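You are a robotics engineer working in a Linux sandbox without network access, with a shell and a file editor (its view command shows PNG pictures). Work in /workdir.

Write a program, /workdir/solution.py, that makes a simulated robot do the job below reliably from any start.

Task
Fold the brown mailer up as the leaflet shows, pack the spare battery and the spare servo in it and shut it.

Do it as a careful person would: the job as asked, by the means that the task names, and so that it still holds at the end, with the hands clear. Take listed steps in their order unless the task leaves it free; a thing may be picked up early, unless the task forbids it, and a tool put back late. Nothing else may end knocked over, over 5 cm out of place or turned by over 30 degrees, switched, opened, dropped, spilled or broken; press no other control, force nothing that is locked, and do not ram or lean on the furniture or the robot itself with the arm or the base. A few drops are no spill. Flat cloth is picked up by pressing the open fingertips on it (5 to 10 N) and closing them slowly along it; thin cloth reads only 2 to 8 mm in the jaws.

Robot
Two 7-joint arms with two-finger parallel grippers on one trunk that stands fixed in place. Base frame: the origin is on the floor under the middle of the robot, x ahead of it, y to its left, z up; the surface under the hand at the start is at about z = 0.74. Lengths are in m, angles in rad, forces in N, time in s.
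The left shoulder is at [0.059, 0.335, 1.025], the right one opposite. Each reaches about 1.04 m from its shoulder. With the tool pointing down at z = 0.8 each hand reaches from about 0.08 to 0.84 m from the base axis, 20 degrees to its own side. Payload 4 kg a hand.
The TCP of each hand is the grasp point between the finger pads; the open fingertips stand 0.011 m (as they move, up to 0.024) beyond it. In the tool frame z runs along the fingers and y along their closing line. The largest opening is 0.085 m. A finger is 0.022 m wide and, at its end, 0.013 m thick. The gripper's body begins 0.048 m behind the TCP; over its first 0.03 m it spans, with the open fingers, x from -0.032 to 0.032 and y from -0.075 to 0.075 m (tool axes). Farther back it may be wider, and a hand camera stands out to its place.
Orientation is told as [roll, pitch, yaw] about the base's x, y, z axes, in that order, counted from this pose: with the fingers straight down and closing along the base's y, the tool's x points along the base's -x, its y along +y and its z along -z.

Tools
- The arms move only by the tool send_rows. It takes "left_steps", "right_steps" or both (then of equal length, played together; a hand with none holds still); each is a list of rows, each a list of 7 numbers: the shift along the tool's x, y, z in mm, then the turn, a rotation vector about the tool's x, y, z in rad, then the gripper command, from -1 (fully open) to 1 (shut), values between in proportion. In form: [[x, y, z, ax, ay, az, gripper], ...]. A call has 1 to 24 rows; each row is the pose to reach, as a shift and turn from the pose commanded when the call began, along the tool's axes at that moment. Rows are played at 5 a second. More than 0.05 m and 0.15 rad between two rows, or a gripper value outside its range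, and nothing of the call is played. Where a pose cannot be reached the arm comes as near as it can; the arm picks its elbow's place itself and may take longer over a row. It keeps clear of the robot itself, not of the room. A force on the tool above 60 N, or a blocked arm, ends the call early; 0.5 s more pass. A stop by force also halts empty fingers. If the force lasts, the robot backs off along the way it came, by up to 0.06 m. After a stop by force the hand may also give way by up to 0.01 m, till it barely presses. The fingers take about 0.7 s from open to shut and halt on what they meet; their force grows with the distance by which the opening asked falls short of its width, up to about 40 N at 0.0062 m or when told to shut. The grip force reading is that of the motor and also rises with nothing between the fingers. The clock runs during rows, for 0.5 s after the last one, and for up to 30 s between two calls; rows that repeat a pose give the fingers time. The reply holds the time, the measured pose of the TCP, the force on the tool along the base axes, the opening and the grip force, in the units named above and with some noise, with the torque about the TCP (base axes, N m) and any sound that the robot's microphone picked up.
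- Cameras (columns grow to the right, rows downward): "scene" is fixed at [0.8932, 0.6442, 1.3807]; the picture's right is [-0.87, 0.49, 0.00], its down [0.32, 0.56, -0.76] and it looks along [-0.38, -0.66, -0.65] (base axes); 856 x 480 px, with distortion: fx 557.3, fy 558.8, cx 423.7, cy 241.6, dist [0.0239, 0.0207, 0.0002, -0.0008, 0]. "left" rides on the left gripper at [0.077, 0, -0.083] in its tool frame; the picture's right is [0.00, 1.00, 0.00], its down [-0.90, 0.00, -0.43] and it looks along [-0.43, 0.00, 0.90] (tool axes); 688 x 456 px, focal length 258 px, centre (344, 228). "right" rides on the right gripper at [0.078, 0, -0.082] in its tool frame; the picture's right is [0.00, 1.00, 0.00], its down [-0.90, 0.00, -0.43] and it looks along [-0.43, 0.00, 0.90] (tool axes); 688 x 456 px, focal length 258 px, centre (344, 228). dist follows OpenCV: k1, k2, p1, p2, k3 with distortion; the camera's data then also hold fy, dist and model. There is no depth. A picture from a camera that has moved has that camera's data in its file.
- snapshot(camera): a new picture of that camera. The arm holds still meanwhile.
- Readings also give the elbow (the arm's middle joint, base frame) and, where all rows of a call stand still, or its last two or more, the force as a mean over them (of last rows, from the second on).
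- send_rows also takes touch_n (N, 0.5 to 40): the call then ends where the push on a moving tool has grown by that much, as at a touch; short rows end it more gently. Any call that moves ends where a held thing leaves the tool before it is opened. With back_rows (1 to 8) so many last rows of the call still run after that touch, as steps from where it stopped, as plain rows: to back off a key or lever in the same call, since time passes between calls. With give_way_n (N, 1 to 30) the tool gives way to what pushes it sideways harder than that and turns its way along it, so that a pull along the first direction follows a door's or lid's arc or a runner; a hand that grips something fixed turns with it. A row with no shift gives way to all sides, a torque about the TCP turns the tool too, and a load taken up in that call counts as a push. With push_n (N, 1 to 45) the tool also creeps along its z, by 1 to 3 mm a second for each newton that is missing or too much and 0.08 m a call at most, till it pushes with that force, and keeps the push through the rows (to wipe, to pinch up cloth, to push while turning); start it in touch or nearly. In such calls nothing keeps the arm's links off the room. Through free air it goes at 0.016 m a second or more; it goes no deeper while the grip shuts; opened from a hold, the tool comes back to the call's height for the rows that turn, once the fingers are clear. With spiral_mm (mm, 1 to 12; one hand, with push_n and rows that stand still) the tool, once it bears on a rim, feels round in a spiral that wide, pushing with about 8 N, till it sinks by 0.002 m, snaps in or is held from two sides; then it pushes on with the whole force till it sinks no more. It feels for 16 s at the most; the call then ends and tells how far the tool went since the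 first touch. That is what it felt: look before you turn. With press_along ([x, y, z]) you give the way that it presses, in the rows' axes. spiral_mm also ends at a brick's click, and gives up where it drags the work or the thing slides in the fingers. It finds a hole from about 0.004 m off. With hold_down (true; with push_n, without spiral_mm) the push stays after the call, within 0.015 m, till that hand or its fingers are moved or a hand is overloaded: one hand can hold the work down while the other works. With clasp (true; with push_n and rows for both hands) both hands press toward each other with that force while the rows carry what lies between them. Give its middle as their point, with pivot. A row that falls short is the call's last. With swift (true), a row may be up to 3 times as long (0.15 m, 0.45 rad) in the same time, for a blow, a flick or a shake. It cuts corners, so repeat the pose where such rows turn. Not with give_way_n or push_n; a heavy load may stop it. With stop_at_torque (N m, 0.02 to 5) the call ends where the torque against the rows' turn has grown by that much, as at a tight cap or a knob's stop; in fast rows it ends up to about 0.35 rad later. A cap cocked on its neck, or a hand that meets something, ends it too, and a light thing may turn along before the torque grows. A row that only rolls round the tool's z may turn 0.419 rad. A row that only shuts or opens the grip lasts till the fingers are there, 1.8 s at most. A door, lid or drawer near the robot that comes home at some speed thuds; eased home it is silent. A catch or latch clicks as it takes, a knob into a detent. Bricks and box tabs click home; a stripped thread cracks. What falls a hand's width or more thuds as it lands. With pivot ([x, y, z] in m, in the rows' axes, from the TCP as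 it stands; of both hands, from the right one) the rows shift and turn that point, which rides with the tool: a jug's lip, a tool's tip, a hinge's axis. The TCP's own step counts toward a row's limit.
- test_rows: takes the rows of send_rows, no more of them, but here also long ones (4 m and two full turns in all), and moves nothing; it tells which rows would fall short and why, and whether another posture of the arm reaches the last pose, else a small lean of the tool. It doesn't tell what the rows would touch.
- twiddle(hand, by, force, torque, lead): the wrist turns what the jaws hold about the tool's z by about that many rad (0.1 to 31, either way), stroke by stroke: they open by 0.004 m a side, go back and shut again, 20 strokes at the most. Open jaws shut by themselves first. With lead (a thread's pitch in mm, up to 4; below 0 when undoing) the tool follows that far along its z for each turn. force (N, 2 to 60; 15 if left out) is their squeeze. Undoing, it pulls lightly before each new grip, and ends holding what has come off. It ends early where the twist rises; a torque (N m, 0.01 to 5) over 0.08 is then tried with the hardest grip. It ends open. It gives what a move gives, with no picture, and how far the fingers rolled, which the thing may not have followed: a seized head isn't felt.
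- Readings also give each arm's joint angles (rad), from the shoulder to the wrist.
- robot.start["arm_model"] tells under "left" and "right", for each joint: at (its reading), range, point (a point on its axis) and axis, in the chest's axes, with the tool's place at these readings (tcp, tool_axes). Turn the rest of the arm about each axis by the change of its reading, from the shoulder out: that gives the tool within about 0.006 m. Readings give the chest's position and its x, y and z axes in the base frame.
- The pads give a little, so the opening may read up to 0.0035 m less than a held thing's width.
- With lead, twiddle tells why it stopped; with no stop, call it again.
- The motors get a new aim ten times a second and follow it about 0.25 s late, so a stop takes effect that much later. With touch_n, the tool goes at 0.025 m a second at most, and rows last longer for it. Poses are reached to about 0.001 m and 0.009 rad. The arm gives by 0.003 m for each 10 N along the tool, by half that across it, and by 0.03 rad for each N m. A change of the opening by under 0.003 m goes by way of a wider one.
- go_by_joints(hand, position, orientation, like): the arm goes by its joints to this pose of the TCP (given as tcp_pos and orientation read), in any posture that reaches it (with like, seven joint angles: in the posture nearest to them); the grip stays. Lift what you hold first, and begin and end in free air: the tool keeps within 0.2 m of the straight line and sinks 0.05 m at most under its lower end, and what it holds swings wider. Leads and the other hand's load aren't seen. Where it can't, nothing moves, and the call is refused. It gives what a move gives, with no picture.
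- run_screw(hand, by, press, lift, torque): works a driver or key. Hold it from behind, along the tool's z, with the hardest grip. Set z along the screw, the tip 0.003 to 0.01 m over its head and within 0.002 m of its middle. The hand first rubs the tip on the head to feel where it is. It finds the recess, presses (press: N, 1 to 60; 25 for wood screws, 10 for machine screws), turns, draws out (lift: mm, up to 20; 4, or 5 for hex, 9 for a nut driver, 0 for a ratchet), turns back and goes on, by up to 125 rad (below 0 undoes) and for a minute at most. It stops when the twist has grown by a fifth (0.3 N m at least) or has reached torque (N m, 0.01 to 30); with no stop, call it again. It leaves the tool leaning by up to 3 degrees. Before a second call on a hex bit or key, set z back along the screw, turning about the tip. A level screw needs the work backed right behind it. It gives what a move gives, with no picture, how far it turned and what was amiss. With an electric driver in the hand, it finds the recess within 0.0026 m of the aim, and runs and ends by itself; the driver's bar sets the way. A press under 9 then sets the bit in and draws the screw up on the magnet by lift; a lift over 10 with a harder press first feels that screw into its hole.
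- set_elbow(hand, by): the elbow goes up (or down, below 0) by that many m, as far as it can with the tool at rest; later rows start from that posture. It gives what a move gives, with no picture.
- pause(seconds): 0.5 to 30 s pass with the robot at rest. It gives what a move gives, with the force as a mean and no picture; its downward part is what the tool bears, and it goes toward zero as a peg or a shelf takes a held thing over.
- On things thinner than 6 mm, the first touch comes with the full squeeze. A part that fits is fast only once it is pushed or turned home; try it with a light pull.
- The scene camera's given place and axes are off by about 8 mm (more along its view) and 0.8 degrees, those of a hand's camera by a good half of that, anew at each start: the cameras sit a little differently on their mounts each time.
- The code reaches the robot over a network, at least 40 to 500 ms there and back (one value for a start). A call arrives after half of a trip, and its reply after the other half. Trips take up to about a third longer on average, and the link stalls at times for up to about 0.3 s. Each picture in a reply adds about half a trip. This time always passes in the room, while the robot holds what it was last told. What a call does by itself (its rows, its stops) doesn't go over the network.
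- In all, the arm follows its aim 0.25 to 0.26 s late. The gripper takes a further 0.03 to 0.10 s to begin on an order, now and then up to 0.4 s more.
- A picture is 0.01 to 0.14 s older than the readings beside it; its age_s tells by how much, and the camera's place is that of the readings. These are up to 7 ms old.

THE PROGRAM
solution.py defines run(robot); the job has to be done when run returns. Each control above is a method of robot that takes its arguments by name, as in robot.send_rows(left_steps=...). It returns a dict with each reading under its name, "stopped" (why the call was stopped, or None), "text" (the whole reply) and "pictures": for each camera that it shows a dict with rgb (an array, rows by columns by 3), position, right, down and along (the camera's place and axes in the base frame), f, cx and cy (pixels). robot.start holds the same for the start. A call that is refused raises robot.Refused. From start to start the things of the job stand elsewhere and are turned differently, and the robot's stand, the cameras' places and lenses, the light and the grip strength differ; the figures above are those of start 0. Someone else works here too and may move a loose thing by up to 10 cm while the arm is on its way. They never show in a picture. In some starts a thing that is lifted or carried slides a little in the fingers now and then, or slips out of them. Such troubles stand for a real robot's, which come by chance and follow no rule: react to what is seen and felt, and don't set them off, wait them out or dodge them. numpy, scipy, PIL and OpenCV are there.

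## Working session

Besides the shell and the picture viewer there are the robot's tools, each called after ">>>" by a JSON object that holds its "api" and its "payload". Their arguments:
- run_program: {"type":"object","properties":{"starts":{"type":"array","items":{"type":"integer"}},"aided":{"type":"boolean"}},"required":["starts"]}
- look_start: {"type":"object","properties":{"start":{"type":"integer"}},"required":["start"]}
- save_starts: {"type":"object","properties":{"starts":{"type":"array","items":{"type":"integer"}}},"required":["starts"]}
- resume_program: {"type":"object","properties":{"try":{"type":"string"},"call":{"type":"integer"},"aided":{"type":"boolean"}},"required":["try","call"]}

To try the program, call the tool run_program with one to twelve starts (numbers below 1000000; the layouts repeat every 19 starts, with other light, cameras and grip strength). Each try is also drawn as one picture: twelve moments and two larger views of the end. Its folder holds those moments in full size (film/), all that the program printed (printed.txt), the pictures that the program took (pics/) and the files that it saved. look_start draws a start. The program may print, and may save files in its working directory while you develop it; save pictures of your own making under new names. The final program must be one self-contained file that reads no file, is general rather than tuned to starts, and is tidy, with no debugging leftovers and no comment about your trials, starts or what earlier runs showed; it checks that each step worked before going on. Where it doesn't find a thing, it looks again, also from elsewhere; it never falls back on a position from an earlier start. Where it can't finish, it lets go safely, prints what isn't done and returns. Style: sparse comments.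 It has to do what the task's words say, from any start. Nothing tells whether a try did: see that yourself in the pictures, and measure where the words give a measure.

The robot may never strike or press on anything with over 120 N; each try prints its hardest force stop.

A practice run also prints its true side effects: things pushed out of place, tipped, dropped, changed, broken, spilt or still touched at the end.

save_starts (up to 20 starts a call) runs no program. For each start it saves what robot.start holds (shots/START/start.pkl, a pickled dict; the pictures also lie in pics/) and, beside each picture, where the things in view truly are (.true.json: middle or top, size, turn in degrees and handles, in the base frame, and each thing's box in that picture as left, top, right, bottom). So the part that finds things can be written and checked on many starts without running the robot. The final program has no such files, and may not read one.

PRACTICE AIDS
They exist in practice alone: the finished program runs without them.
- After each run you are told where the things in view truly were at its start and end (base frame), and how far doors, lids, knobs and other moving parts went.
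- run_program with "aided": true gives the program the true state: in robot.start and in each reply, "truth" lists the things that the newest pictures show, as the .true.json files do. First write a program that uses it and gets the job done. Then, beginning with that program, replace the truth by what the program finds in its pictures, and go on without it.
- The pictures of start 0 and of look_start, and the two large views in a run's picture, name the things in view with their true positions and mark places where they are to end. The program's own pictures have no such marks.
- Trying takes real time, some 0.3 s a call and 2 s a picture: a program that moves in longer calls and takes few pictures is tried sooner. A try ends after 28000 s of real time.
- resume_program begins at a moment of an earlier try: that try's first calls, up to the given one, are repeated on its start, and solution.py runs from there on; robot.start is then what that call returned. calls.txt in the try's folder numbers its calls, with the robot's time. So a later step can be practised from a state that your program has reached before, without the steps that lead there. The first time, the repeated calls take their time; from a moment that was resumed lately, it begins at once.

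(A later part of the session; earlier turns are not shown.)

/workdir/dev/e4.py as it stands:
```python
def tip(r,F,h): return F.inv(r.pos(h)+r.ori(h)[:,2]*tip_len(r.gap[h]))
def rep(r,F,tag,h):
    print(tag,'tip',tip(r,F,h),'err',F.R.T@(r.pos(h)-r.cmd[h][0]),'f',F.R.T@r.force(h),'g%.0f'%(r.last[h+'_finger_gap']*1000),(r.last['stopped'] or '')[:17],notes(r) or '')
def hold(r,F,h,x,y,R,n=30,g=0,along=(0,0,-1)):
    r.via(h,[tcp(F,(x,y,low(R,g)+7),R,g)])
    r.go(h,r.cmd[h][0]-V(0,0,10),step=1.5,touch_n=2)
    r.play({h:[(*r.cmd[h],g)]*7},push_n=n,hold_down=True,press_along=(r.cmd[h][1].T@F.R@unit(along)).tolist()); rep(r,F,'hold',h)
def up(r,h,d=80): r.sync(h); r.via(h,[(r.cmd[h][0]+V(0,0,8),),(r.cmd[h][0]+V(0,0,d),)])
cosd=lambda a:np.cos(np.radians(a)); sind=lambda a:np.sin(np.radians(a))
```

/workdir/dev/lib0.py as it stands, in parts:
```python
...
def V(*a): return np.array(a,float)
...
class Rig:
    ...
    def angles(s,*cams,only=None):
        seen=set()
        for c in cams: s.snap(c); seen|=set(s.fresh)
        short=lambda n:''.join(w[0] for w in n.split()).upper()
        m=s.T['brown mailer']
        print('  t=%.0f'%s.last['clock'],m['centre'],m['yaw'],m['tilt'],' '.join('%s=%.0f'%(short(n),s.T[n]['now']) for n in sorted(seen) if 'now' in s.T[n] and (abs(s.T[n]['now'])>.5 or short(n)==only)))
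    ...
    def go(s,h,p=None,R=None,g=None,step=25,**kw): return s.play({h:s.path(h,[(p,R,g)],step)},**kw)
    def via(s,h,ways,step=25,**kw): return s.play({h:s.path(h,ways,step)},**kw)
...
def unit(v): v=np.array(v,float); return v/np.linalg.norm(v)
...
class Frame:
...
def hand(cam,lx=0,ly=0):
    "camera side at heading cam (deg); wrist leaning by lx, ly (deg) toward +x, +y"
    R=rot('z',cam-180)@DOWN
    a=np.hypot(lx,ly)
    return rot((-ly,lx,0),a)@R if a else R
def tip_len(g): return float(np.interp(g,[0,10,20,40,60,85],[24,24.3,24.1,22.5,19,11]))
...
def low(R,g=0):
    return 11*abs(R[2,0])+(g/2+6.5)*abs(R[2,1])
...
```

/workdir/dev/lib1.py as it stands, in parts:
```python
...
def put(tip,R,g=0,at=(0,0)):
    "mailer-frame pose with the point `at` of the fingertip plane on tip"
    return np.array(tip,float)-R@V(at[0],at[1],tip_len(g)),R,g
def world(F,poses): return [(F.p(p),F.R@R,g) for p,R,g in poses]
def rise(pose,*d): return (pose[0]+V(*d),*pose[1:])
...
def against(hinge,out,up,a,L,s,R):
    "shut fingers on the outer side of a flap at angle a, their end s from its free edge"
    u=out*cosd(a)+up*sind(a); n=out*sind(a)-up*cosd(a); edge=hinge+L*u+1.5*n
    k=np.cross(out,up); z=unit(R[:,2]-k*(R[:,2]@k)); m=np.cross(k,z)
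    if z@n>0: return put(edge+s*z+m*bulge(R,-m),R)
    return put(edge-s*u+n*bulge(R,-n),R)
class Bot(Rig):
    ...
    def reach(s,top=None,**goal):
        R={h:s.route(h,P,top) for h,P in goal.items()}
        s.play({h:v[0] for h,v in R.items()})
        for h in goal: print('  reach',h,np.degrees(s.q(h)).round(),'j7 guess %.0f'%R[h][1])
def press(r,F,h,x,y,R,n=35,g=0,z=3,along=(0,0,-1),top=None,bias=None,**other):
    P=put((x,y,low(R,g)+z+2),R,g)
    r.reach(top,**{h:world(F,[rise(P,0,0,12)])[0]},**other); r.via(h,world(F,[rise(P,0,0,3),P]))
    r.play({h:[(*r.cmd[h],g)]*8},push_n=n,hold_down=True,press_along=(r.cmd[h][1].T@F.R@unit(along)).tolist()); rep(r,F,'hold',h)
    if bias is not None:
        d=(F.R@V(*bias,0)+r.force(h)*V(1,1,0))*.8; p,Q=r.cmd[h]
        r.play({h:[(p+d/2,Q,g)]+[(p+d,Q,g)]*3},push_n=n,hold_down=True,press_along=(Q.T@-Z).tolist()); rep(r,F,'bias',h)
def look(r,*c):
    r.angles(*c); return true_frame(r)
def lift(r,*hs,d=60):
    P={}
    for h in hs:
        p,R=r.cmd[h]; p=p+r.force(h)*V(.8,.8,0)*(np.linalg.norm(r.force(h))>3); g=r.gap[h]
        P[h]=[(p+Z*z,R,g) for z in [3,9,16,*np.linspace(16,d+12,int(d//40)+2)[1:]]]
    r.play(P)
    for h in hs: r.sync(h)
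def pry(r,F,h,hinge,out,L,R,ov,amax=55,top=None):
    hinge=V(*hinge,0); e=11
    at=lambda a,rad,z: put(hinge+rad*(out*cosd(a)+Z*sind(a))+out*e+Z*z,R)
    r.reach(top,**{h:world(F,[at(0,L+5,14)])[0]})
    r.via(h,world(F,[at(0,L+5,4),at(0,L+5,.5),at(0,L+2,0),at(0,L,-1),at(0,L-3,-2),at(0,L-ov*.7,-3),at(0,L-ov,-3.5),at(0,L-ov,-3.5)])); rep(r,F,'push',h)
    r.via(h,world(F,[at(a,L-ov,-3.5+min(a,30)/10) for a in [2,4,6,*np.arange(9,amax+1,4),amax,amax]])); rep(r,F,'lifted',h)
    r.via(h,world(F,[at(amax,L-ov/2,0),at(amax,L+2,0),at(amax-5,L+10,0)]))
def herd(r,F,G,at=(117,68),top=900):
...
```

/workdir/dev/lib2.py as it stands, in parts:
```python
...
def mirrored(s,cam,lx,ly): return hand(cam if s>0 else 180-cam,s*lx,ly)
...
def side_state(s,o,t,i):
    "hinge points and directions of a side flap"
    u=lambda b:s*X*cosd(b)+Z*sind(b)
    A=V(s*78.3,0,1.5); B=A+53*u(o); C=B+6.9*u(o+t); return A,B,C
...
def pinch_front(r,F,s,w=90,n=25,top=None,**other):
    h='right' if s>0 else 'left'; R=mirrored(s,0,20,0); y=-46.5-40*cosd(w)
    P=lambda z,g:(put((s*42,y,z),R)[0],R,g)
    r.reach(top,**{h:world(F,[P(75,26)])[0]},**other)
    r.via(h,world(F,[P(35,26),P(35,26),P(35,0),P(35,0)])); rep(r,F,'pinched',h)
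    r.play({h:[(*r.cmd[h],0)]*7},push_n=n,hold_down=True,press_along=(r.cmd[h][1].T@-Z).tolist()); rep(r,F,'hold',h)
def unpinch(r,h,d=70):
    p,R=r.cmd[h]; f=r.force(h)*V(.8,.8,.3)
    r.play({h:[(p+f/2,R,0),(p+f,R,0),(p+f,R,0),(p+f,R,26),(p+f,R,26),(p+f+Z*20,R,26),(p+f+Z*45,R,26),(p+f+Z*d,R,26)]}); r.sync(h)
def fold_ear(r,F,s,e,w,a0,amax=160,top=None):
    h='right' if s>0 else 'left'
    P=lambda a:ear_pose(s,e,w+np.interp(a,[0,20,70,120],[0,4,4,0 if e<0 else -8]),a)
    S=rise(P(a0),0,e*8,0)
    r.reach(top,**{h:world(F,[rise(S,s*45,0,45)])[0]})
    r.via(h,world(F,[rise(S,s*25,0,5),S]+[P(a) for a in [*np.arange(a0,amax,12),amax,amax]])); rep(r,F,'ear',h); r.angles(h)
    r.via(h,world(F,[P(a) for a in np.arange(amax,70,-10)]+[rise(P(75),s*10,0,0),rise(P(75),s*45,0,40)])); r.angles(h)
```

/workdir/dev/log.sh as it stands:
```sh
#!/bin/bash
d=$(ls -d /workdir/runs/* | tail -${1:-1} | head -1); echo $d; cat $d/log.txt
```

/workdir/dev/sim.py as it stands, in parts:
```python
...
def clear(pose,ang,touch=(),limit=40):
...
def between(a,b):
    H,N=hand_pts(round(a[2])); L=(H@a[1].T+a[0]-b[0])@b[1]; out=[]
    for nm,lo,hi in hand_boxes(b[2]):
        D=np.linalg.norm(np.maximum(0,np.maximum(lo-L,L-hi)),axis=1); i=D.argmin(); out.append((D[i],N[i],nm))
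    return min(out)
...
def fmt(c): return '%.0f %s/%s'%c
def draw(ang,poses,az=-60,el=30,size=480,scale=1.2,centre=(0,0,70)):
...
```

```bash
cd /workdir; dev/log.sh | grep -v reach; ls runs/028_start18 runs/028_start18/film runs/028_start18/pics; cat runs/028_start18/calls.txt | cut -c1-150
```

```text
/workdir/runs/028_start18
herd tip [-127.3   67.1   -0.2] err [-1.2 -0.8 -0.5] f [-5.6 -0.5  1. ] g0  
herd tip [128.9  67.9   0.1] err [ 2.7 -0.1 -0.2] f [ 5.4 -0.6  1.8] g0  
  t=16 [0.315, 0.029, 0.742] -90.0 0 
hold tip [-28.5  28.    8.2] err [0. 0. 0.] f [-4.8 -5.4 35. ] g0  
bias tip [-28.4  28.    8. ] err [0. 0. 0.] f [ 1.9  5.7 35.2] g0  
  t=26 [0.315, 0.029, 0.741] -90.0 0 
push tip [ -28.5 -110.5    0.1] err [-0.5 -9.6  3.6] f [  0.4 -15.2   9.2] g0  
lifted tip [-28.3 -85.9  35.7] err [-0.3 -3.6  1. ] f [-0.8 -4.1  2. ] g0  
  t=36 [0.315, 0.029, 0.741] -90.0 0 FW=27
fold tip [ 35.3 -23.4  28.6] err [-0.7 -5.1  2.5] f [ 1.7 -8.8  7. ] g0  
  t=41 [0.315, 0.029, 0.741] -90.0 0 FW=143 LFE=-17 RFE=-17
  t=52 [0.315, 0.029, 0.741] -90.0 0 FW=85 LFE=-10 RFE=-10
  t=54 [0.313, 0.03, 0.742] -89.0 0 FW=85 LFE=-10 RFE=-10
hold tip [ 23.4 155.5   8.3] err [0. 0. 0.] f [ 5.1 -6.9 30.7] g0  
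bias tip [ 23.4 155.5   8.4] err [0. 0. 0.] f [-0.2 -2.6 30.4] g0  
  t=74 [0.314, 0.03, 0.742] -89.0 0 FW=85
push tip [-14.7 246.5   0.3] err [0.2 7.9 3.8] f [-0.5 12.   0.2] g0  
lifted tip [-15.3 232.6  33.4] err [-0.4  6.6  5.7] f [-1.6  9.3  4.2] g0  
  t=84 [0.312, 0.029, 0.742] -89.0 0 FW=85 TF=18
hold tip [160.2   0.6   3.9] err [0. 0. 0.] f [ 2.5  0.6 30. ] g0  
  t=96 [0.309, 0.027, 0.742] -89.0 0 FW=85 RFE=-10 TF=18
start tip [  1.4 248.9   2.7] err [1.3 3.6 3.2] f [1.7 3.4 5.9] g0  
fold tip [  0.5 176.3 108.1] err [ 0.4 -0.9  1.4] f [0.7 2.8 0.6] g0  
  t=100 [0.307, 0.027, 0.742] -89.0 0 BW=22 FW=85 L=23 RFE=-10 RIW=1 TF=32
fold tip [  0.3  82.2 117.2] err [ 0.3 -0.   1.4] f [-0.3  1.2  0.4] g0  
  t=103 [0.307, 0.027, 0.742] -89.0 0 BW=23 FW=85 L=76 RFE=-10 RIW=1 RWT=-1 TF=24
fold tip [ 0.5 33.5 56.2] err [ 0.5 -0.2  0.8] f [ 0.4 -0.6  2.6] g0  
  t=106 [0.307, 0.027, 0.742] -89.0 0 BW=16 FW=85 L=132 RFE=-10 RIW=1 RWT=-1 TF=20
fold tip [ 1.2 17.7 39.1] err [ 1.  -0.6  5.9] f [-2.9 -0.6 13. ] g0  
  t=108 [0.307, 0.027, 0.741] -89.0 0 BW=37 FW=85 LLW=-11 L=141 RFE=-10 RIW=1 RLW=-12 RWT=-1 TF=20
  t=120 [0.307, 0.027, 0.742] -89.0 0 BW=18 FW=85 LLW=-5 L=86 RFE=-10 RIW=1 RLW=-5 RWT=-1 TF=20
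  t=121 [0.307, 0.027, 0.742] -89.0 0 BW=18 FW=85 LLW=-5 L=86 RFE=-10 RIW=1 RLW=-5 RWT=-1 TF=20
  t=133 [0.307, 0.027, 0.742] -89.0 0 FW=85 LFE=-10 LLW=-5 RFE=-10 RIW=1 RLW=-5 RWT=-1
herd tip [-200.    22.8   -0.1] err [-1.9 -1.1 -0.4] f [-4.7 -1.   0.6] g0  
herd tip [200.3  24.5   0.5] err [2.1 0.5 0.2] f [ 5.   0.4 -0.1] g0  
  t=149 [0.46, 0.019, 0.741] -90.0 0 LFE=-10 LLW=-5 RFE=-10 RLW=-5 TF=20
pinched tip [-42.1 -51.   35.7] err [-0.1 -1.1  0.7] f [-0.2  0.4  0.2] g3  
hold tip [-41.5 -49.7  34.9] err [0. 0. 0.] f [-2.  -3.1 24.6] g3  
  t=160 [0.456, 0.019, 0.742] -90.0 0 BW=17 FW=91 LFE=-10 LLW=-5 L=84 RFE=-10 TF=20
ear tip [ 53.9 -21.8  27.6] err [0.4 1.7 1.1] f [0.1 1.4 0. ] g0  
  t=167 [0.457, 0.019, 0.742] -90.0 0 BW=17 FW=91 LFE=-9 L=84 RFE=163 TF=20
  t=171 [0.457, 0.019, 0.742] -90.0 0 FW=90 LFE=-9 RFE=87 RLW=-5
  t=171 [0.457, 0.019, 0.742] -90.0 0 FW=90 LFE=-9 RFE=87 RLW=-5
ear tip [51.1 69.4 20.7] err [0.7 0.5 0.8] f [ 1.2 -0.   0.4] g0  
  t=181 [0.456, 0.022, 0.741] -90.0 0 BW=15 FW=90 LFE=-9 LOW=1 L=84 RBE=160 RFE=87 RLW=-5 TF=20
  t=185 [0.456, 0.021, 0.742] -90.0 0 FW=90 LFE=-9 LOW=1 RBE=84 RFE=87 RLW=-5
  t=185 [0.456, 0.021, 0.742] -90.0 0 FW=90 LFE=-9 LOW=1 RBE=84 RFE=87 RLW=-5
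  t=188 [0.454, 0.024, 0.741] -90.0 0 FW=86 LFE=-9 LLW=-5 LOW=1 RBE=84 RFE=87 RLW=-5 TF=20
pinched tip [ 42.7 -47.5  35.2] err [0.7 2.  0.1] f [-0.5  0.   1. ] g3  
hold tip [ 41.7 -46.5  31. ] err [0. 0. 0.] f [ 4.5 -3.4 22.8] g3  
  t=201 [0.454, 0.024, 0.742] -90.0 0 BW=15 FW=90 LFE=-9 L=83 RBE=84 RFE=87 RLW=-5 TF=20
ear tip [-52.8 -23.6  27.5] err [ 0.8 -0.1  1. ] f [-0.2  0.2 -1. ] g0  
  t=207 [0.455, 0.024, 0.742] -90.0 0 BW=15 FW=90 LFE=165 LLW=-5 LOW=1 RBE=84 RFE=87
  t=210 [0.455, 0.024, 0.742] -90.0 0 BW=15 FW=90 LFE=87 LOW=1 RBE=84 RFE=87
  t=210 [0.455, 0.024, 0.742] -90.0 0 BW=15 FW=90 LFE=87 LOW=1 RBE=84 RFE=87
ear tip [-49.4  69.   20.3] err [ 1.2 -0.5  0.8] f [-0.2  0.   0.6] g0  
  t=220 [0.453, 0.021, 0.742] -89.0 0 BW=13 FW=90 LBE=-1 LFE=87 LLW=-5 LOW=1 L=82 RFE=82 TF=20
  t=224 [0.453, 0.021, 0.742] -89.0 0 FW=90 LBE=-1 LFE=87 LLW=-5 LOW=1 RBE=84 RFE=82
  t=224 [0.453, 0.021, 0.742] -89.0 0 FW=90 LBE=-1 LFE=87 LLW=-5 LOW=1 RBE=84 RFE=82
runs/028_start18:
calls.txt
film
film.png
log.txt
pics
printed.txt
replies.txt
solution.py

runs/028_start18/film:
00_0s.png
01_21s.png
02_34s.png
03_60s.png
04_78s.png
05_96s.png
06_115s.png
07_128s.png
08_154s.png
09_185s.png
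10_210s.png
11_224s.png

runs/028_start18/pics:
000_left.json
000_left.png
000_right.json
000_right.png
000_scene.json
000_scene.png
007_left.json
007_left.png
008_right.json
008_right.png
014_right.json
014_right.png
022_right.json
022_right.png
025_right.json
025_right.png
029_right.json
029_right.png
031_left.json
031_left.png
032_right.json
032_right.png
043_left.json
043_left.png
051_left.json
051_left.png
052_right.json
052_right.png
060_left.json
060_left.png
063_left.json
063_left.png
066_left.json
066_left.png
068_left.json
068_left.png
070_left.json
070_left.png
074_left.json
074_left.png
077_left.json
077_left.png
078_scene.json
078_scene.png
083_left.json
083_left.png
084_right.json
084_right.png
085_scene.json
085_scene.png
092_left.json
092_left.png
093_right.json
093_right.png
099_right.json
099_right.png
103_right.json
103_right.png
105_right.json
105_right.png
106_right.json
106_right.png
111_right.json
111_right.png
113_right.json
113_right.png
114_scene.json
114_scene.png
116_left.json
116_left.png
117_right.json
117_right.png
123_left.json
123_left.png
126_left.json
126_left.png
129_left.json
129_left.png
130_left.json
130_left.png
134_left.json
134_left.png
137_left.json
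137_left.png
138_scene.json
138_scene.png
1 5.4 s send_rows
2 9.4 s send_rows
3 13.9 s send_rows
4 16.3 s send_rows
5 16.3 s snapshot
6 16.4 s snapshot
7 21.3 s send_rows
8 22.2 s send_rows
9 24.4 s send_rows
10 25.8 s send_rows
11 25.8 s snapshot
12 27.8 s send_rows
13 30.0 s send_rows
14 34.0 s send_rows
15 35.1 s send_rows
16 36.0 s send_rows
17 36.1 s snapshot
18 40.7 s send_rows
19 40.9 s snapshot
20 49.5 s pause
21 52.1 s send_rows
22 52.2 s snapshot
23 53.9 s send_rows
24 54.0 s snapshot
25 54.1 s snapshot
26 59.5 s send_rows
27 62.0 s send_rows
28 67.3 s send_rows
29 69.8 s send_rows
30 70.8 s send_rows
31 73.0 s send_rows
32 74.3 s send_rows
33 74.4 s snapshot
34 76.0 s send_rows
35 78.2 s send_rows
36 81.8 s send_rows
37 83.0 s send_rows
38 83.9 s send_rows
39 84.0 s snapshot
40 84.1 s snapshot
41 85.9 s send_rows
42 91.3 s send_rows
43 93.3 s send_rows
44 94.3 s send_rows
45 96.4 s send_rows
46 96.5 s snapshot
47 97.7 s send_rows
48 100.3 s send_rows
49 100.3 s snapshot
50 103.0 s send_rows
51 103.0 s snapshot
52 105.7 s send_rows
53 105.7 s snapshot
54 108.1 s send_rows
55 108.2 s snapshot
56 114.8 s pause
57 120.0 s send_rows
58 120.0 s snapshot
59 121.1 s send_rows
60 121.1 s snapshot
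61 121.2 s snapshot
62 123.0 s send_rows
63 128.4 s send_rows
64 132.7 s send_rows
65 132.8 s snapshot
66 132.9 s snapshot
67 133.0 s snapshot
68 138.5 s send_rows
69 139.6 s send_rows
70 145.0 s send_rows
71 146.4 s send_rows
72 148.7 s send_rows
73 148.8 s snapshot
74 148.9 s snapshot
75 154.3 s send_rows
76 156.2 s send_rows
77 158.4 s send_rows
78 160.3 s send_rows
79 160.4 s snapshot
80 162.4 s send_rows
81 167.3 s send_rows
82 167.4 s snapshot
83 170.7 s send_rows
84 170.8 s snapshot
85 170.9 s snapshot
86 174.7 s send_rows
87 180.2 s send_rows
88 181.4 s send_rows
89 181.4 s snapshot
90 184.6 s send_rows
91 184.7 s snapshot
92 184.8 s snapshot
93 187.6 s send_rows
94 187.7 s snapshot
95 187.8 s snapshot
96 193.2 s send_rows
97 196.6 s send_rows
98 198.8 s send_rows
99 200.8 s send_rows
100 200.8 s snapshot
101 202.1 s send_rows
102 206.8 s send_rows
103 206.9 s snapshot
104 210.1 s send_rows
105 210.2 s snapshot
106 210.3 s snapshot
107 213.9 s send_rows
108 219.3 s send_rows
109 220.4 s send_rows
110 220.5 s snapshot
111 223.7 s send_rows
112 223.8 s snapshot
113 223.9 s snapshot
```

View /workdir/start0/pics/000_scene.png

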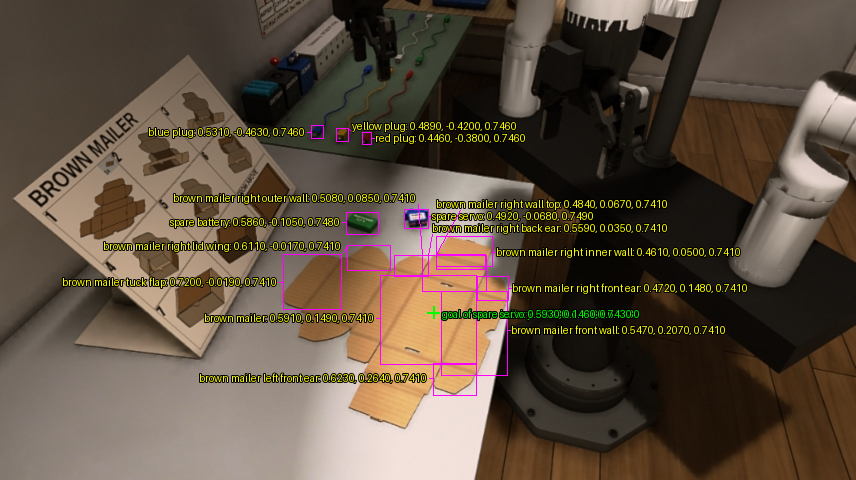

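```bash
cd /workdir; cat > tmp/t.py <<'E'
exec(open('/workdir/dev/sim.py').read()); exec(open('/workdir/dev/lib1.py').read()); exec(open('/workdir/dev/lib2.py').read())
print=builtins.print
Rh=hand(-62,15,-30); H=put((25,155,low(Rh)+3),Rh)
for R in (hand(-90),hand(-90,-10,0),hand(-90,-10,10)):
  for x in (-15,-25,-35):
    print(x,[fmt(between(against(V(x,189.1,1.5),Y,Z,a,47,12,R),H)) for a in (20,60,100,115)])
print([fmt(clear(H,dict(tuck=a,front=85))) for a in (60,100,115,130)])
Rh=hand(90,28,0); H=put((160,0,low(Rh)+3),Rh)
for a in (0,45,90,135):
    P=put(V(-10,46.5+142.6*cosd(a),22+142.6*sind(a)),hand(0))
    print(a,fmt(between(P,H)),fmt(clear(H,dict(back=a,tuck=90-a,front=85))))
E
python3 tmp/t.py
```

```text
-15 ['25 cam/body', '23 cam/base', '13 cam/base', '11 link/body']
-25 ['29 cam/body', '29 cam/base', '22 cam/body', '15 link/body']
-35 ['33 cam/body', '34 cam/body', '27 link/body', '19 link/body']
-15 ['33 cam/body', '34 cam/body', '29 cam/body', '22 link/body']
-25 ['38 cam/body', '41 cam/body', '33 cam/link', '26 link/body']
-35 ['45 cam/body', '49 cam/body', '37 cam/link', '30 link/body']
-15 ['55 cam/body', '52 cam/base', '40 link/body', '32 link/body']
-25 ['59 cam/body', '58 cam/base', '44 link/body', '36 link/body']
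-35 ['64 cam/body', '65 cam/body', '48 link/body', '40 link/body']
['25 pad/tuck', '19 pad/tuck', '13 knuckle/tuck', '4 pad/tuck']
0 130 cam/cam 21 link/table
45 128 cam/vision 21 link/table
90 136 cam/link 21 link/table
135 102 cam/link 20 link/wing_r
```

```bash
cd /workdir; cat > dev/e14.py <<'E'
def run(robot):
    r=Bot(robot); F=look(r,'left','right')
    a0=r.T['tuck flap']['now']; R=hand(-90,-5,0)
    P=lambda a: against(V(-15,189.1,1.5),Y,Z,a,47,np.interp(a,[15,45,70],[10,12,15]),R)
    r.via('left',world(F,[rise(P(a0),0,14,10),rise(P(a0),0,12,0),rise(P(a0),0,5,0)]+[P(a) for a in [*np.arange(a0,105,9),105,105]])); rep(r,F,'fold','left'); r.angles('left')
    r.via('left',world(F,[P(a) for a in np.arange(95,44,-10)]+[rise(P(45),0,10,10),rise(P(45),0,10,60)])); r.angles('left')
    lift(r,'right',d=100)
    R=hand(0)
    G=lambda y,z,g,R=R:(put((-10,y,z),R)[0],R,g)
    press(r,F,'right',160,0,hand(90,28,0),30,top=880,left=world(F,[G(200,70,56)])[0]); F=look(r,'left')
    r.via('left',world(F,[G(200,22,56),G(195,22,42),G(191,22,28),G(189.1,22,14),G(189.1,22,0),G(189.1,22,0),G(189.1,22,0)])); rep(r,F,'pinch','left'); r.angles('left')
    def A(a):
        R=hand(0,0,-np.interp(a,[60,135],[0,15])); rad=142.6+np.interp(a,[0,30],[0,2])
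        return put(V(-10,46.5+rad*cosd(a),1.5+rad*sind(a))-R[:,2]*20.5,R)
    for lo,hi in ((4,30),(30,70),(70,110),(110,137)):
        r.via('left',world(F,[A(a) for a in [*np.arange(lo,hi,7),hi]])); rep(r,F,'arc','left'); r.angles('left','scene')
    r.robot.pause(seconds=6)
    r.via('left',world(F,[A(a) for a in [*np.arange(130,80,-8),80]])); rep(r,F,'arc','left'); r.angles('left','scene')
    r.via('left',world(F,[(*A(80)[:2],g) for g in (20,40,60,60)]+[(*rise(A(80),0,0,50)[:2],60)])); r.angles('left','scene')
    lift(r,'right',d=50); r.angles('right','scene')
E
cat dev/lib0.py dev/e4.py dev/lib1.py dev/lib2.py dev/e14.py > solution.py
```

```text
(no output)
```

>>> {"api": "resume_program", "payload": {"try": "028_start18", "call": 38, "aided": true}}

```text
start 18: the program ran to its end; ended at 126 s after 36 calls; force stops 0; side effects: none; picture: runs/029_start18/film.png
truly, at the start (base frame, m): brown mailer middle [0.322, -0.01, 0.741], turned -124.0 degrees; spare battery middle [0.336, -0.24, 0.748], turned -69.0 degrees; brown mailer inside top [0.325, -0.012, 0.743], turned -124.0 degrees; spare servo middle [0.341, -0.321, 0.749], turned -61.0 degrees; brown mailer left outer wall middle [0.38, 0.077, 0.741], turned to -0.0 degrees (shut 90.0, open 0.0); brown mailer left back ear middle [0.434, 0.029, 0.741], turned to 0.0 degrees (shut 90.0, open 0.0); brown mailer back wall middle [0.383, -0.051, 0.741], turned to -0.0 degrees (shut 90.0, open 0.0); brown mailer left wall top middle [0.397, 0.102, 0.741], turned to -0.0 degrees (shut 90.0, open 0.0); brown mailer left front ear middle [0.315, 0.108, 0.741], turned to -0.0 degrees (shut 90.0, open 0.0); brown mailer left inner wall middle [0.413, 0.126, 0.741], turned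 to -0.0 degrees (shut 90.0, open 0.0); brown mailer front wall middle [0.262, 0.03, 0.741], turned to 0.0 degrees (shut 90.0, open 0.0); brown mailer left lid wing middle [0.49, -0.019, 0.741], turned to 0.0 degrees (shut 90.0, open 0.0); brown mailer lid middle [0.442, -0.091, 0.741], turned to -0.0 degrees (shut 90.0, open 0.0); brown mailer right back ear middle [0.329, -0.129, 0.741], turned to 0.0 degrees (shut 90.0, open 0.0); brown mailer right outer wall middle [0.264, -0.097, 0.741], turned to -0.0 degrees (shut 90.0, open 0.0); brown mailer right front ear middle [0.21, -0.049, 0.741], turned to -0.0 degrees (shut 90.0, open 0.0)
truly, at the end (base frame, m): brown mailer middle [0.309, 0.027, 0.742], turned -89.0 degrees; spare battery middle [0.336, -0.24, 0.748], turned -69.0 degrees; brown mailer inside top [0.313, 0.027, 0.743], turned -89.0 degrees; spare servo middle [0.341, -0.321, 0.749], turned -61.0 degrees; brown mailer tuck flap middle [0.391, 0.029, 0.903], turned to 5.9 degrees (shut 90.0, open 0.0); brown mailer right inner wall middle [0.312, -0.137, 0.741], turned to 0.6 degrees (shut 90.0, open 0.0); brown mailer right wall top middle [0.312, -0.108, 0.742], turned to -0.5 degrees (shut 90.0, open 0.0); brown mailer right outer wall middle [0.311, -0.078, 0.742], turned to -0.1 degrees (shut 90.0, open 0.0); brown mailer right back ear middle [0.364, -0.067, 0.766], turned to -0.4 degrees (shut 90.0, open 0.0); brown mailer right front ear middle [0.259, -0.069, 0.766], turned to -10.3 degrees (shut 90.0, open 0.0); brown mailer right lid wing middle [0.38, -0.058, 0.837], turned to 0.5 degrees (shut 90.0, open 0.0); brown mailer lid middle [0.378, 0.028, 0.837], turned to 1.4 degrees (shut 90.0, open 0.0); brown mailer left lid wing middle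 [0.376, 0.114, 0.837], turned to 0.1 degrees (shut 90.0, open 0.0); brown mailer back wall middle [0.362, 0.028, 0.767], turned to 75.9 degrees (shut 90.0, open 0.0); brown mailer front wall middle [0.26, 0.026, 0.768], turned to 85.4 degrees (shut 90.0, open 0.0); brown mailer left back ear middle [0.359, 0.123, 0.766], turned to 0.1 degrees (shut 90.0, open 0.0)
truly, parts that move: brown mailer left outer wall turns from 90 (shut) to 0 (open) degrees: -0 at the start, -0 to 0.1 on the way, 0 at the end; brown mailer left back ear turns from 90 (shut) to 0 (open) degrees: 0 at the start, 0 to 0.5 on the way, 0.1 at the end; brown mailer back wall turns from 90 (shut) to 0 (open) degrees: -0 at the start, -0 to 133 on the way, 75.9 at the end; brown mailer left wall top turns from 90 (shut) to 0 (open) degrees: -0 at the start, -0 to -0 on the way, -0 at the end; brown mailer left front ear turns from 90 (shut) to 0 (open) degrees: -0 at the start, -23.9 to -0 on the way, -10.3 at the end; brown mailer left inner wall turns from 90 (shut) to 0 (open) degrees: -0 at the start, -0 to -0 on the way, -0 at the end; brown mailer front wall turns from 90 (shut) to 0 (open) degrees: 0 at the start, 0 to 144.8 on the way, 85.4 at the end; brown mailer left lid wing turns from 90 (shut) to 0 (open) degrees: 0 at the start, 0 to 0.1 on the way, 0.1 at the end
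```

```bash
cd /workdir; dev/log.sh | grep -v reach
```

```text
/workdir/runs/029_start18
  t=82 [0.312, 0.029, 0.742] -89.0 0 FW=86 TF=18
fold tip [-15.  194.   34.6] err [ 0.1  1.2 -1. ] f [-0.   4.1 -2.1] g0  
  t=86 [0.312, 0.029, 0.742] -89.0 0 FW=86 TF=102
  t=88 [0.312, 0.029, 0.742] -89.0 0 FW=86 TF=51
hold tip [159.3   0.    4.1] err [0. 0. 0.] f [ 2.8  0.  31. ] g0  
  t=101 [0.309, 0.027, 0.742] -89.0 0 FW=86 RFE=-10 TF=50
pinch tip [-10.4 189.5  22.5] err [-0.4  0.5  0.5] f [-1.1 -2.3  3.4] g3  
  t=104 [0.309, 0.027, 0.742] -89.0 0 FW=86 RFE=-10 TF=89
arc tip [-10.  173.5  93.7] err [-0.   1.7 -0.6] f [ 2.1  0.2 -0.6] g3  
  t=106 [0.309, 0.026, 0.749] -89.0 0 BW=20 FW=86 L=11 RFE=-10 RIW=5 ROW=-8 RWT=3 TF=59
arc tip [-10.3  96.2 157.1] err [-0.2  0.9 -0.8] f [-0.3  2.3  0.2] g3  
  t=108 [0.309, 0.027, 0.743] -89.0 0 BW=63 FW=86 L=9 RFE=-10 RIW=1 ROW=-1 TF=20
arc tip [-10.5  -3.6 158.4] err [-0.5  2.9  0.8] f [-0.1  0.9  0.2] g3  
  t=110 [0.309, 0.027, 0.742] -89.0 0 BW=105 FW=86 LFE=-10 L=7 RFE=-10 RIW=1 ROW=-1 TF=-11
arc tip [-10.3 -63.5 120.2] err [-0.2  0.9  0.3] f [-1.2  0.9  1.4] g3  
  t=112 [0.309, 0.027, 0.742] -89.0 0 BW=133 FW=86 L=6 RFE=-10 RIW=1 RWT=-1 TF=-34
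arc tip [-10.4  71.2 163.9] err [-0.3  1.1 -0.5] f [-0.7 -0.3 -0.5] g3  
  t=121 [0.309, 0.027, 0.742] -89.0 0 BW=78 FW=85 L=3 RFE=-10 RIW=1 TF=14
  t=124 [0.309, 0.027, 0.742] -89.0 0 BW=76 FW=85 L=1 RFE=-10 RIW=1 RWT=-1 TF=6
  t=125 [0.309, 0.027, 0.742] -89.0 0 BW=76 FW=85 L=1 RFE=-10 RIW=1 TF=6
```

```bash
cd /workdir
tail -8 runs/029_start18/calls.txt
cat > dev/e15.py <<'E'
def ears(r,s):
    F=look(r,'left','right'); h='right' if s>0 else 'left'; nm=h+' %s ear'
    pinch_front(r,F,-s,r.T['front wall']['now'],top=900,**{h:world(F,[put((s*150,-80,110),mirrored(s,270,20,-5))])[0]}); F=look(r,h)
    fold_ear(r,F,s,-1,90,min(0,r.T[nm%'front']['now']))
    F=look(r,h); fold_ear(r,F,s,1,r.T['back wall']['now'],0)
    r.angles('scene')
def run(robot):
    r=Bot(robot); F=look(r,'left','right','scene')
    r.reach(1000,left=world(F,[put((-210,0,120),hand(180))])[0]); F=look(r,'left','right','scene')
    herd(r,F,Frame(460,20,-90),(189,24),860)
    ears(r,1); unpinch(r,'left')
    ears(r,-1)
E
cat dev/lib0.py dev/e4.py dev/lib1.py dev/lib2.py dev/e15.py > solution.py
```

```text
67 121.1 s snapshot
68 121.2 s snapshot
69 123.6 s send_rows
70 123.7 s snapshot
71 123.8 s snapshot
72 125.4 s send_rows
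73 125.5 s snapshot
74 125.6 s snapshot
```

>>> {"api": "resume_program", "payload": {"try": "029_start18", "call": 72, "aided": true}}

```text
start 18: the program ran to its end; ended at 224 s after 54 calls; force stops 0; side effects: mailer front is still touched; picture: runs/030_start18/film.png
truly, at the start (base frame, m): brown mailer middle [0.322, -0.01, 0.741], turned -124.0 degrees; spare battery middle [0.336, -0.24, 0.748], turned -69.0 degrees; brown mailer inside top [0.325, -0.012, 0.743], turned -124.0 degrees; spare servo middle [0.341, -0.321, 0.749], turned -61.0 degrees; brown mailer left outer wall middle [0.38, 0.077, 0.741], turned to -0.0 degrees (shut 90.0, open 0.0); brown mailer left back ear middle [0.434, 0.029, 0.741], turned to 0.0 degrees (shut 90.0, open 0.0); brown mailer back wall middle [0.383, -0.051, 0.741], turned to -0.0 degrees (shut 90.0, open 0.0); brown mailer left wall top middle [0.397, 0.102, 0.741], turned to -0.0 degrees (shut 90.0, open 0.0); brown mailer left front ear middle [0.315, 0.108, 0.741], turned to -0.0 degrees (shut 90.0, open 0.0); brown mailer left inner wall middle [0.413, 0.126, 0.741], turned to -0.0 degrees (shut 90.0, open 0.0); brown mailer front wall middle [0.262, 0.03, 0.741], turned to 0.0 degrees (shut 90.0, open 0.0); brown mailer left lid wing middle [0.49, -0.019, 0.741], turned to 0.0 degrees (shut 90.0, open 0.0); brown mailer lid middle [0.442, -0.091, 0.741], turned to -0.0 degrees (shut 90.0, open 0.0); brown mailer right back ear middle [0.329, -0.129, 0.741], turned to 0.0 degrees (shut 90.0, open 0.0); brown mailer right outer wall middle [0.264, -0.097, 0.741], turned to -0.0 degrees (shut 90.0, open 0.0); brown mailer right front ear middle [0.21, -0.049, 0.741], turned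 to -0.0 degrees (shut 90.0, open 0.0)
truly, at the end (base frame, m): brown mailer middle [0.457, 0.02, 0.742], turned -90.0 degrees; spare battery middle [0.336, -0.24, 0.748], turned -69.0 degrees; brown mailer inside top [0.461, 0.02, 0.743], turned -90.0 degrees; spare servo middle [0.341, -0.321, 0.749], turned -61.0 degrees; brown mailer right front ear middle [0.43, -0.056, 0.767], turned to 86.2 degrees (shut 90.0, open 0.0); brown mailer front wall middle [0.411, 0.02, 0.768], turned to 89.6 degrees (shut 90.0, open 0.0); brown mailer right outer wall middle [0.457, -0.085, 0.742], turned to 1.2 degrees (shut 90.0, open 0.0); brown mailer left inner wall middle [0.458, 0.184, 0.743], turned to 0.3 degrees (shut 90.0, open 0.0); brown mailer left wall top middle [0.458, 0.155, 0.742], turned to 0.4 degrees (shut 90.0, open 0.0); brown mailer right back ear middle [0.5, -0.058, 0.773], turned to 81.6 degrees (shut 90.0, open 0.0); brown mailer left back ear middle [0.5, 0.097, 0.773], turned to 84.9 degrees (shut 90.0, open 0.0); brown mailer left lid wing middle [0.556, 0.106, 0.825], turned to 0.1 degrees (shut 90.0, open 0.0); brown mailer left outer wall middle [0.458, 0.125, 0.742], turned to 0.8 degrees (shut 90.0, open 0.0); brown mailer right wall top middle [0.457, -0.115, 0.743], turned to -0.0 degrees (shut 90.0, open 0.0); brown mailer left front ear middle [0.431, 0.096, 0.767], turned to 87.2 degrees (shut 90.0, open 0.0); brown mailer back wall middle [0.518, 0.02, 0.764], turned to 57.9 degrees (shut 90.0, open 0.0)
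truly, parts that move: brown mailer left outer wall turns from 90 (shut) to 0 (open) degrees: -0 at the start, -0 to 1.2 on the way, 0.8 at the end; brown mailer left back ear turns from 90 (shut) to 0 (open) degrees: 0 at the start, 0 to 160.4 on the way, 84.9 at the end; brown mailer back wall turns from 90 (shut) to 0 (open) degrees: -0 at the start, -0.1 to 132.5 on the way, 57.9 at the end; brown mailer left wall top turns from 90 (shut) to 0 (open) degrees: -0 at the start, -0 to 0.5 on the way, 0.4 at the end; brown mailer left front ear turns from 90 (shut) to 0 (open) degrees: -0 at the start, -10.3 to 165.7 on the way, 87.2 at the end; brown mailer left inner wall turns from 90 (shut) to 0 (open) degrees: -0 at the start, -0 to 0.3 on the way, 0.3 at the end; brown mailer front wall turns from 90 (shut) to 0 (open) degrees: 0 at the start, 0 to 90.3 on the way, 89.6 at the end; brown mailer left lid wing turns from 90 (shut) to 0 (open) degrees: 0 at the start, 0 to 0.1 on the way, 0.1 at the end
```

```bash
cd /workdir; dev/log.sh | grep -v reach
```

```text
/workdir/runs/030_start18
  t=126 [0.309, 0.026, 0.742] -89.0 0 BW=75 FW=85 L=1 RFE=-10 RIW=1 TF=6
  t=135 [0.309, 0.026, 0.742] -89.0 0 LFE=-10 RFE=-10 RIW=1
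herd tip [-200.1   24.1    2.1] err [-2.   0.1  1.8] f [-4.5  0.2 -1.4] g0  
herd tip [200.   24.4   0. ] err [ 2.   0.4 -0.3] f [ 5.1 -0.5  2.3] g0  
  t=150 [0.459, 0.02, 0.741] -90.0 0 LFE=-10 LOW=1 L=1 RFE=-10
pinched tip [-41.3 -49.7  38. ] err [ 0.7 -0.1  3. ] f [1.2 0.9 0.2] g3  
hold tip [-40.9 -48.2  34.9] err [0. 0. 0.] f [-3.1 -1.8 21.3] g3  
  t=162 [0.457, 0.02, 0.742] -90.0 0 BW=72 FW=90 LFE=-10 LOW=1 L=1 RFE=-10
ear tip [ 52.8 -23.3  26.3] err [-0.6  0.2 -0.2] f [ 0.3  0.7 -0.5] g0  
  t=168 [0.458, 0.02, 0.742] -90.0 0 BW=72 FW=90 LFE=-10 LOW=1 L=1 RFE=164
  t=172 [0.458, 0.02, 0.742] -90.0 0 BW=72 FW=90 LFE=-10 LOW=1 RFE=86
  t=172 [0.458, 0.02, 0.742] -90.0 0 BW=72 FW=90 LFE=-10 LOW=1 RFE=86
ear tip [49.8 42.5 32. ] err [-1.5  0.4  0.4] f [0.1 0.3 0.5] g0  
  t=182 [0.458, 0.019, 0.742] -90.0 0 BW=60 FW=90 LFE=-10 LOW=1 L=1 RBE=156 RFE=86
  t=185 [0.458, 0.019, 0.742] -90.0 0 BW=59 FW=90 LFE=-10 LOW=1 RBE=82 RFE=86
  t=185 [0.458, 0.019, 0.742] -90.0 0 BW=59 FW=90 LFE=-10 LOW=1 RBE=82 RFE=86
  t=188 [0.458, 0.02, 0.741] -90.0 0 BW=59 FW=86 LFE=-10 LOW=1 RBE=82 RFE=86
pinched tip [ 42.2 -50.4  34.5] err [ 0.3 -1.  -0.6] f [-0.5  0.2 -0.8] g3  
hold tip [ 40.8 -48.1  30.8] err [0. 0. 0.] f [ 2.6 -1.8 22.5] g3  
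  t=201 [0.456, 0.02, 0.742] -90.0 0 BW=61 FW=90 LFE=-10 RBE=82 RFE=86
ear tip [-53.2 -24.7  26. ] err [ 0.3 -1.1 -0.5] f [-1.3  0.9 -0.7] g0  
  t=207 [0.457, 0.02, 0.742] -90.0 0 BW=61 FW=90 LFE=166 LOW=1 RBE=82 RFE=86
  t=211 [0.457, 0.02, 0.742] -90.0 0 BW=61 FW=90 LFE=87 LOW=1 RBE=82 RFE=86
  t=211 [0.457, 0.02, 0.742] -90.0 0 BW=61 FW=90 LFE=87 LOW=1 RBE=82 RFE=86
ear tip [-49.8  47.8  30.2] err [ 0.9 -1.5 -0.6] f [-0.4 -1.8 -0.3] g0  
  t=221 [0.457, 0.02, 0.742] -90.0 0 BW=55 FW=90 LBE=160 LFE=87 LOW=1 RBE=82 RFE=86 ROW=1
  t=224 [0.457, 0.02, 0.742] -90.0 0 BW=58 FW=90 LBE=85 LFE=87 LOW=1 RBE=82 RFE=86 ROW=1
  t=224 [0.457, 0.02, 0.742] -90.0 0 BW=58 FW=90 LBE=85 LFE=87 LOW=1 RBE=82 RFE=86 ROW=1
```

View /workdir/runs/030_start18/film.png

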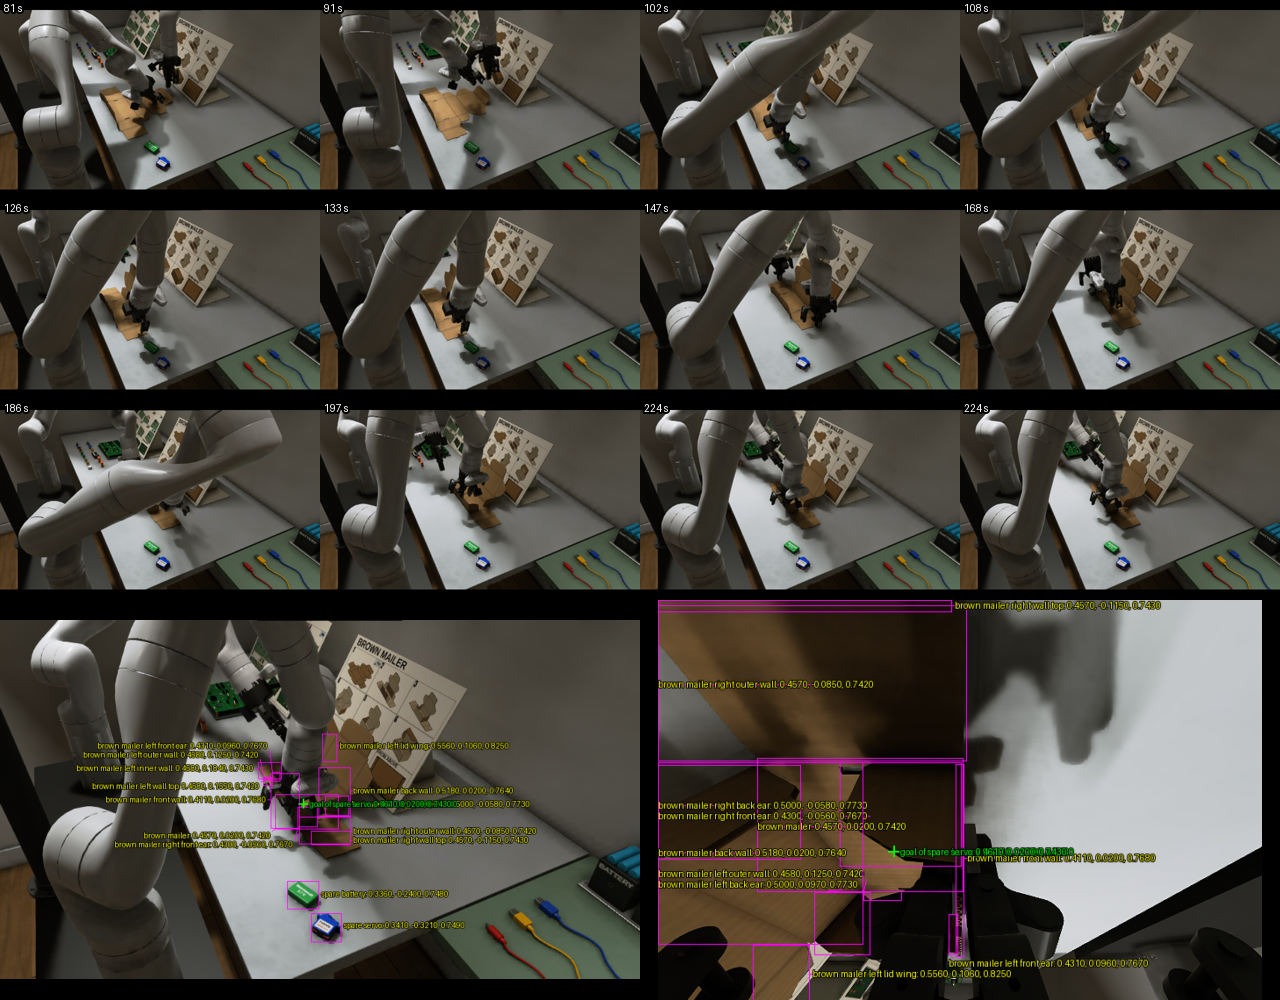

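```bash
cd /workdir; tail -4 runs/030_start18/calls.txt
cat > dev/lib3.py <<'E'
FINGER=np.array([(x*w,b,z) for w,b,z in ((11,-3,0),(11,3.5,0),(7.5,10,-6)) for x in (1,-1)])
def finger_on(hinge,out,a,L,s,R,g,k):
    "finger k of the open hand on the outer side of a flap at angle a, its end s from the free edge"
    u=out*cosd(a)+Z*sind(a); n=out*sind(a)-Z*cosd(a); edge=hinge+L*u+1.5*n; pts=(FINGER*V(1,k,1))@R.T
    ax=np.cross(out,Z); z=unit(R[:,2]-ax*(R[:,2]@ax)); m=np.cross(ax,z); at=(0,k*(g/2+3))
    if z@n>0 and a<180: return put(edge+s*z-m*(pts@m).min(),R,g,at)
    return put(edge-s*u-n*(pts@n).min(),R,g,at)
ROLL=np.array([(0,0,0,10,8,0),(20,0,0,12,8,0),(60,0,0,16,15,20),(91,0,0,18,15,40),(91,89,0,21,15,56),(91,89,25,21,13,48),(91,89,50,21,8,34),(91,89,75,20,3,19),(90,90,90,19,0,10)],float)
def roll(s,tot,y=0):
    o,t,i,e,lean,g=[np.interp(tot,ROLL[:,:3].sum(1),c) for c in ROLL.T]
    R=mirrored(s,270,lean,-10); C=side_state(s,o,t,i)[2]+Y*y
    return finger_on(C,s*X,o+t+i,50.8,e,R,g,-np.sign(R[0,1])*s),(o,t,i)
def side(r,F,s):
    h='right' if s>0 else 'left'
    R=mirrored(s,180,0,0)
    r.reach(900,**{h:world(F,[put((s*205,-26,80),R)])[0]}); F=look(r,h)
    pry(r,F,h,(s*78.3,-26),s*X,110,R,9,33)
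    r.go(h,r.cmd[h][0]+F.R@V(s*25,0,10)); F=look(r,h)
    a0=sum(r.T[h+n]['now']*w for n,w in ((' outer wall',1),(' wall top',.52),(' inner wall',.46))); print('a0',a0); assert a0>6
    P=lambda a:roll(s,a)[0]
    r.reach(**{h:world(F,[rise(P(a0),s*15,0,30)])[0]}); F=look(r,h)
    r.via(h,world(F,[rise(P(a0),s*15,0,0),rise(P(a0),s*5,0,0)]))
    for lo,hi in ((a0,50),(50,91),(91,135),(135,180),(180,205),(205,230),(230,255),(255,270)):
        r.via(h,world(F,[P(a) for a in [*np.arange(lo,hi,8),hi]])); rep(r,F,'roll %d'%hi,h); r.angles(h)
    r.via(h,world(F,[(*P(270)[:2],0)]*3)); rep(r,F,'shut',h); r.angles(h)
    r.via(h,world(F,[(*P(270)[:2],30)]*2+[(*rise(P(270),0,0,70)[:2],30)])); r.angles(h)
E
cat > tmp/t.py <<'E'
exec(open('/workdir/dev/sim.py').read())
for f in ('lib1','lib2','lib3'): exec(open('/workdir/dev/%s.py'%f).read())
print=builtins.print
s=-1; H=put((-s*42,-46.5,33),mirrored(-s,0,20,0))
ims=[]
for a in (12,50,91,135,180,205,230,255,270):
    P,(o,t,i)=roll(s,a); A=dict(front=90,back=85,ear_f_l=90,ear_b_l=90,ear_f_r=90,ear_b_r=90,outer_l=o,top_l=t,inner_l=i)
    print(a,P[0]+P[1][:,2]*tip_len(P[2]),fmt(clear(P,A,('inner_l',))),fmt(between(P,H)))
    ims.append(draw(A,[P],az=-90,el=2,size=300,scale=1.3,centre=(-90,0,80)))
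cv2.imwrite('/workdir/tmp/a.png',np.vstack([np.hstack(ims[i:i+3]) for i in (0,3,6)]))
E
python3 tmp/t.py
```

```text
123 220.8 s snapshot
124 224.0 s send_rows
125 224.1 s snapshot
126 224.2 s snapshot
12 [-198.3    0.    10.1] 22 knuckle/inner_l 169 link/pad
50 [-167.2    0.2   66. ] 18 knuckle/inner_l 146 link/body
91 [-108.6    0.5   88.4] 19 knuckle/inner_l 99 link/body
135 [-79.8   0.6  77.9] 27 pad/top_l 67 link/body
180 [-70.6   0.7  50.7] 18 pad/outer_l 49 link/body
205 [-67.7   0.5  40.4] 12 pad/outer_l 44 link/body
230 [-67.2   0.2  32.2] 5 pad/outer_l 39 link/body
255 [-70.3   0.1  25.4] 0 pad/outer_l 36 link/body
270 [-74.9  -0.   22.7] 0 pad/top_l 36 link/body
```

View /workdir/tmp/a.png

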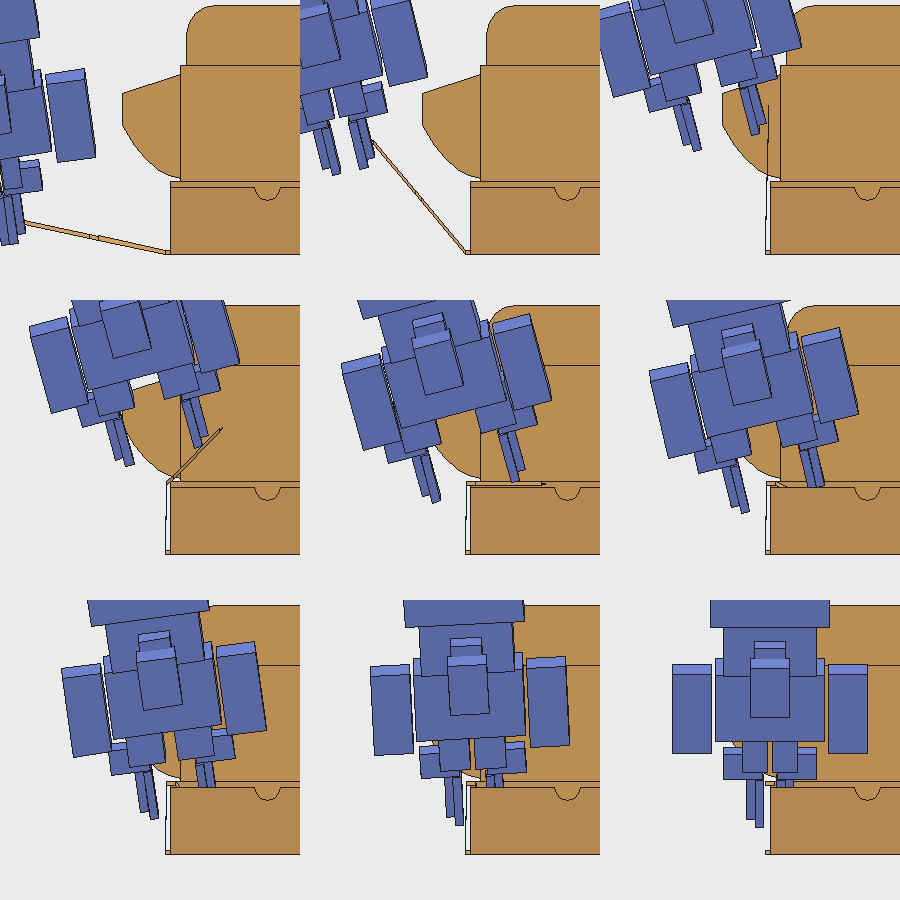

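```bash
cd /workdir; sed -i 's/(91,89,0,21,15,56),(91,89,25,21,13,48),(91,89,50,21,8,34)/(91,89,0,21,15,48),(91,89,25,21,13,41),(91,89,50,21,8,31)/' dev/lib3.py
cat > dev/e16.py <<'E'
def run(robot):
    r=Bot(robot); F=look(r,'left','right')
    side(r,F,-1); r.angles('scene','right')
E
cat dev/lib0.py dev/e4.py dev/lib1.py dev/lib2.py dev/lib3.py dev/e16.py > solution.py
```

```text
(no output)
```

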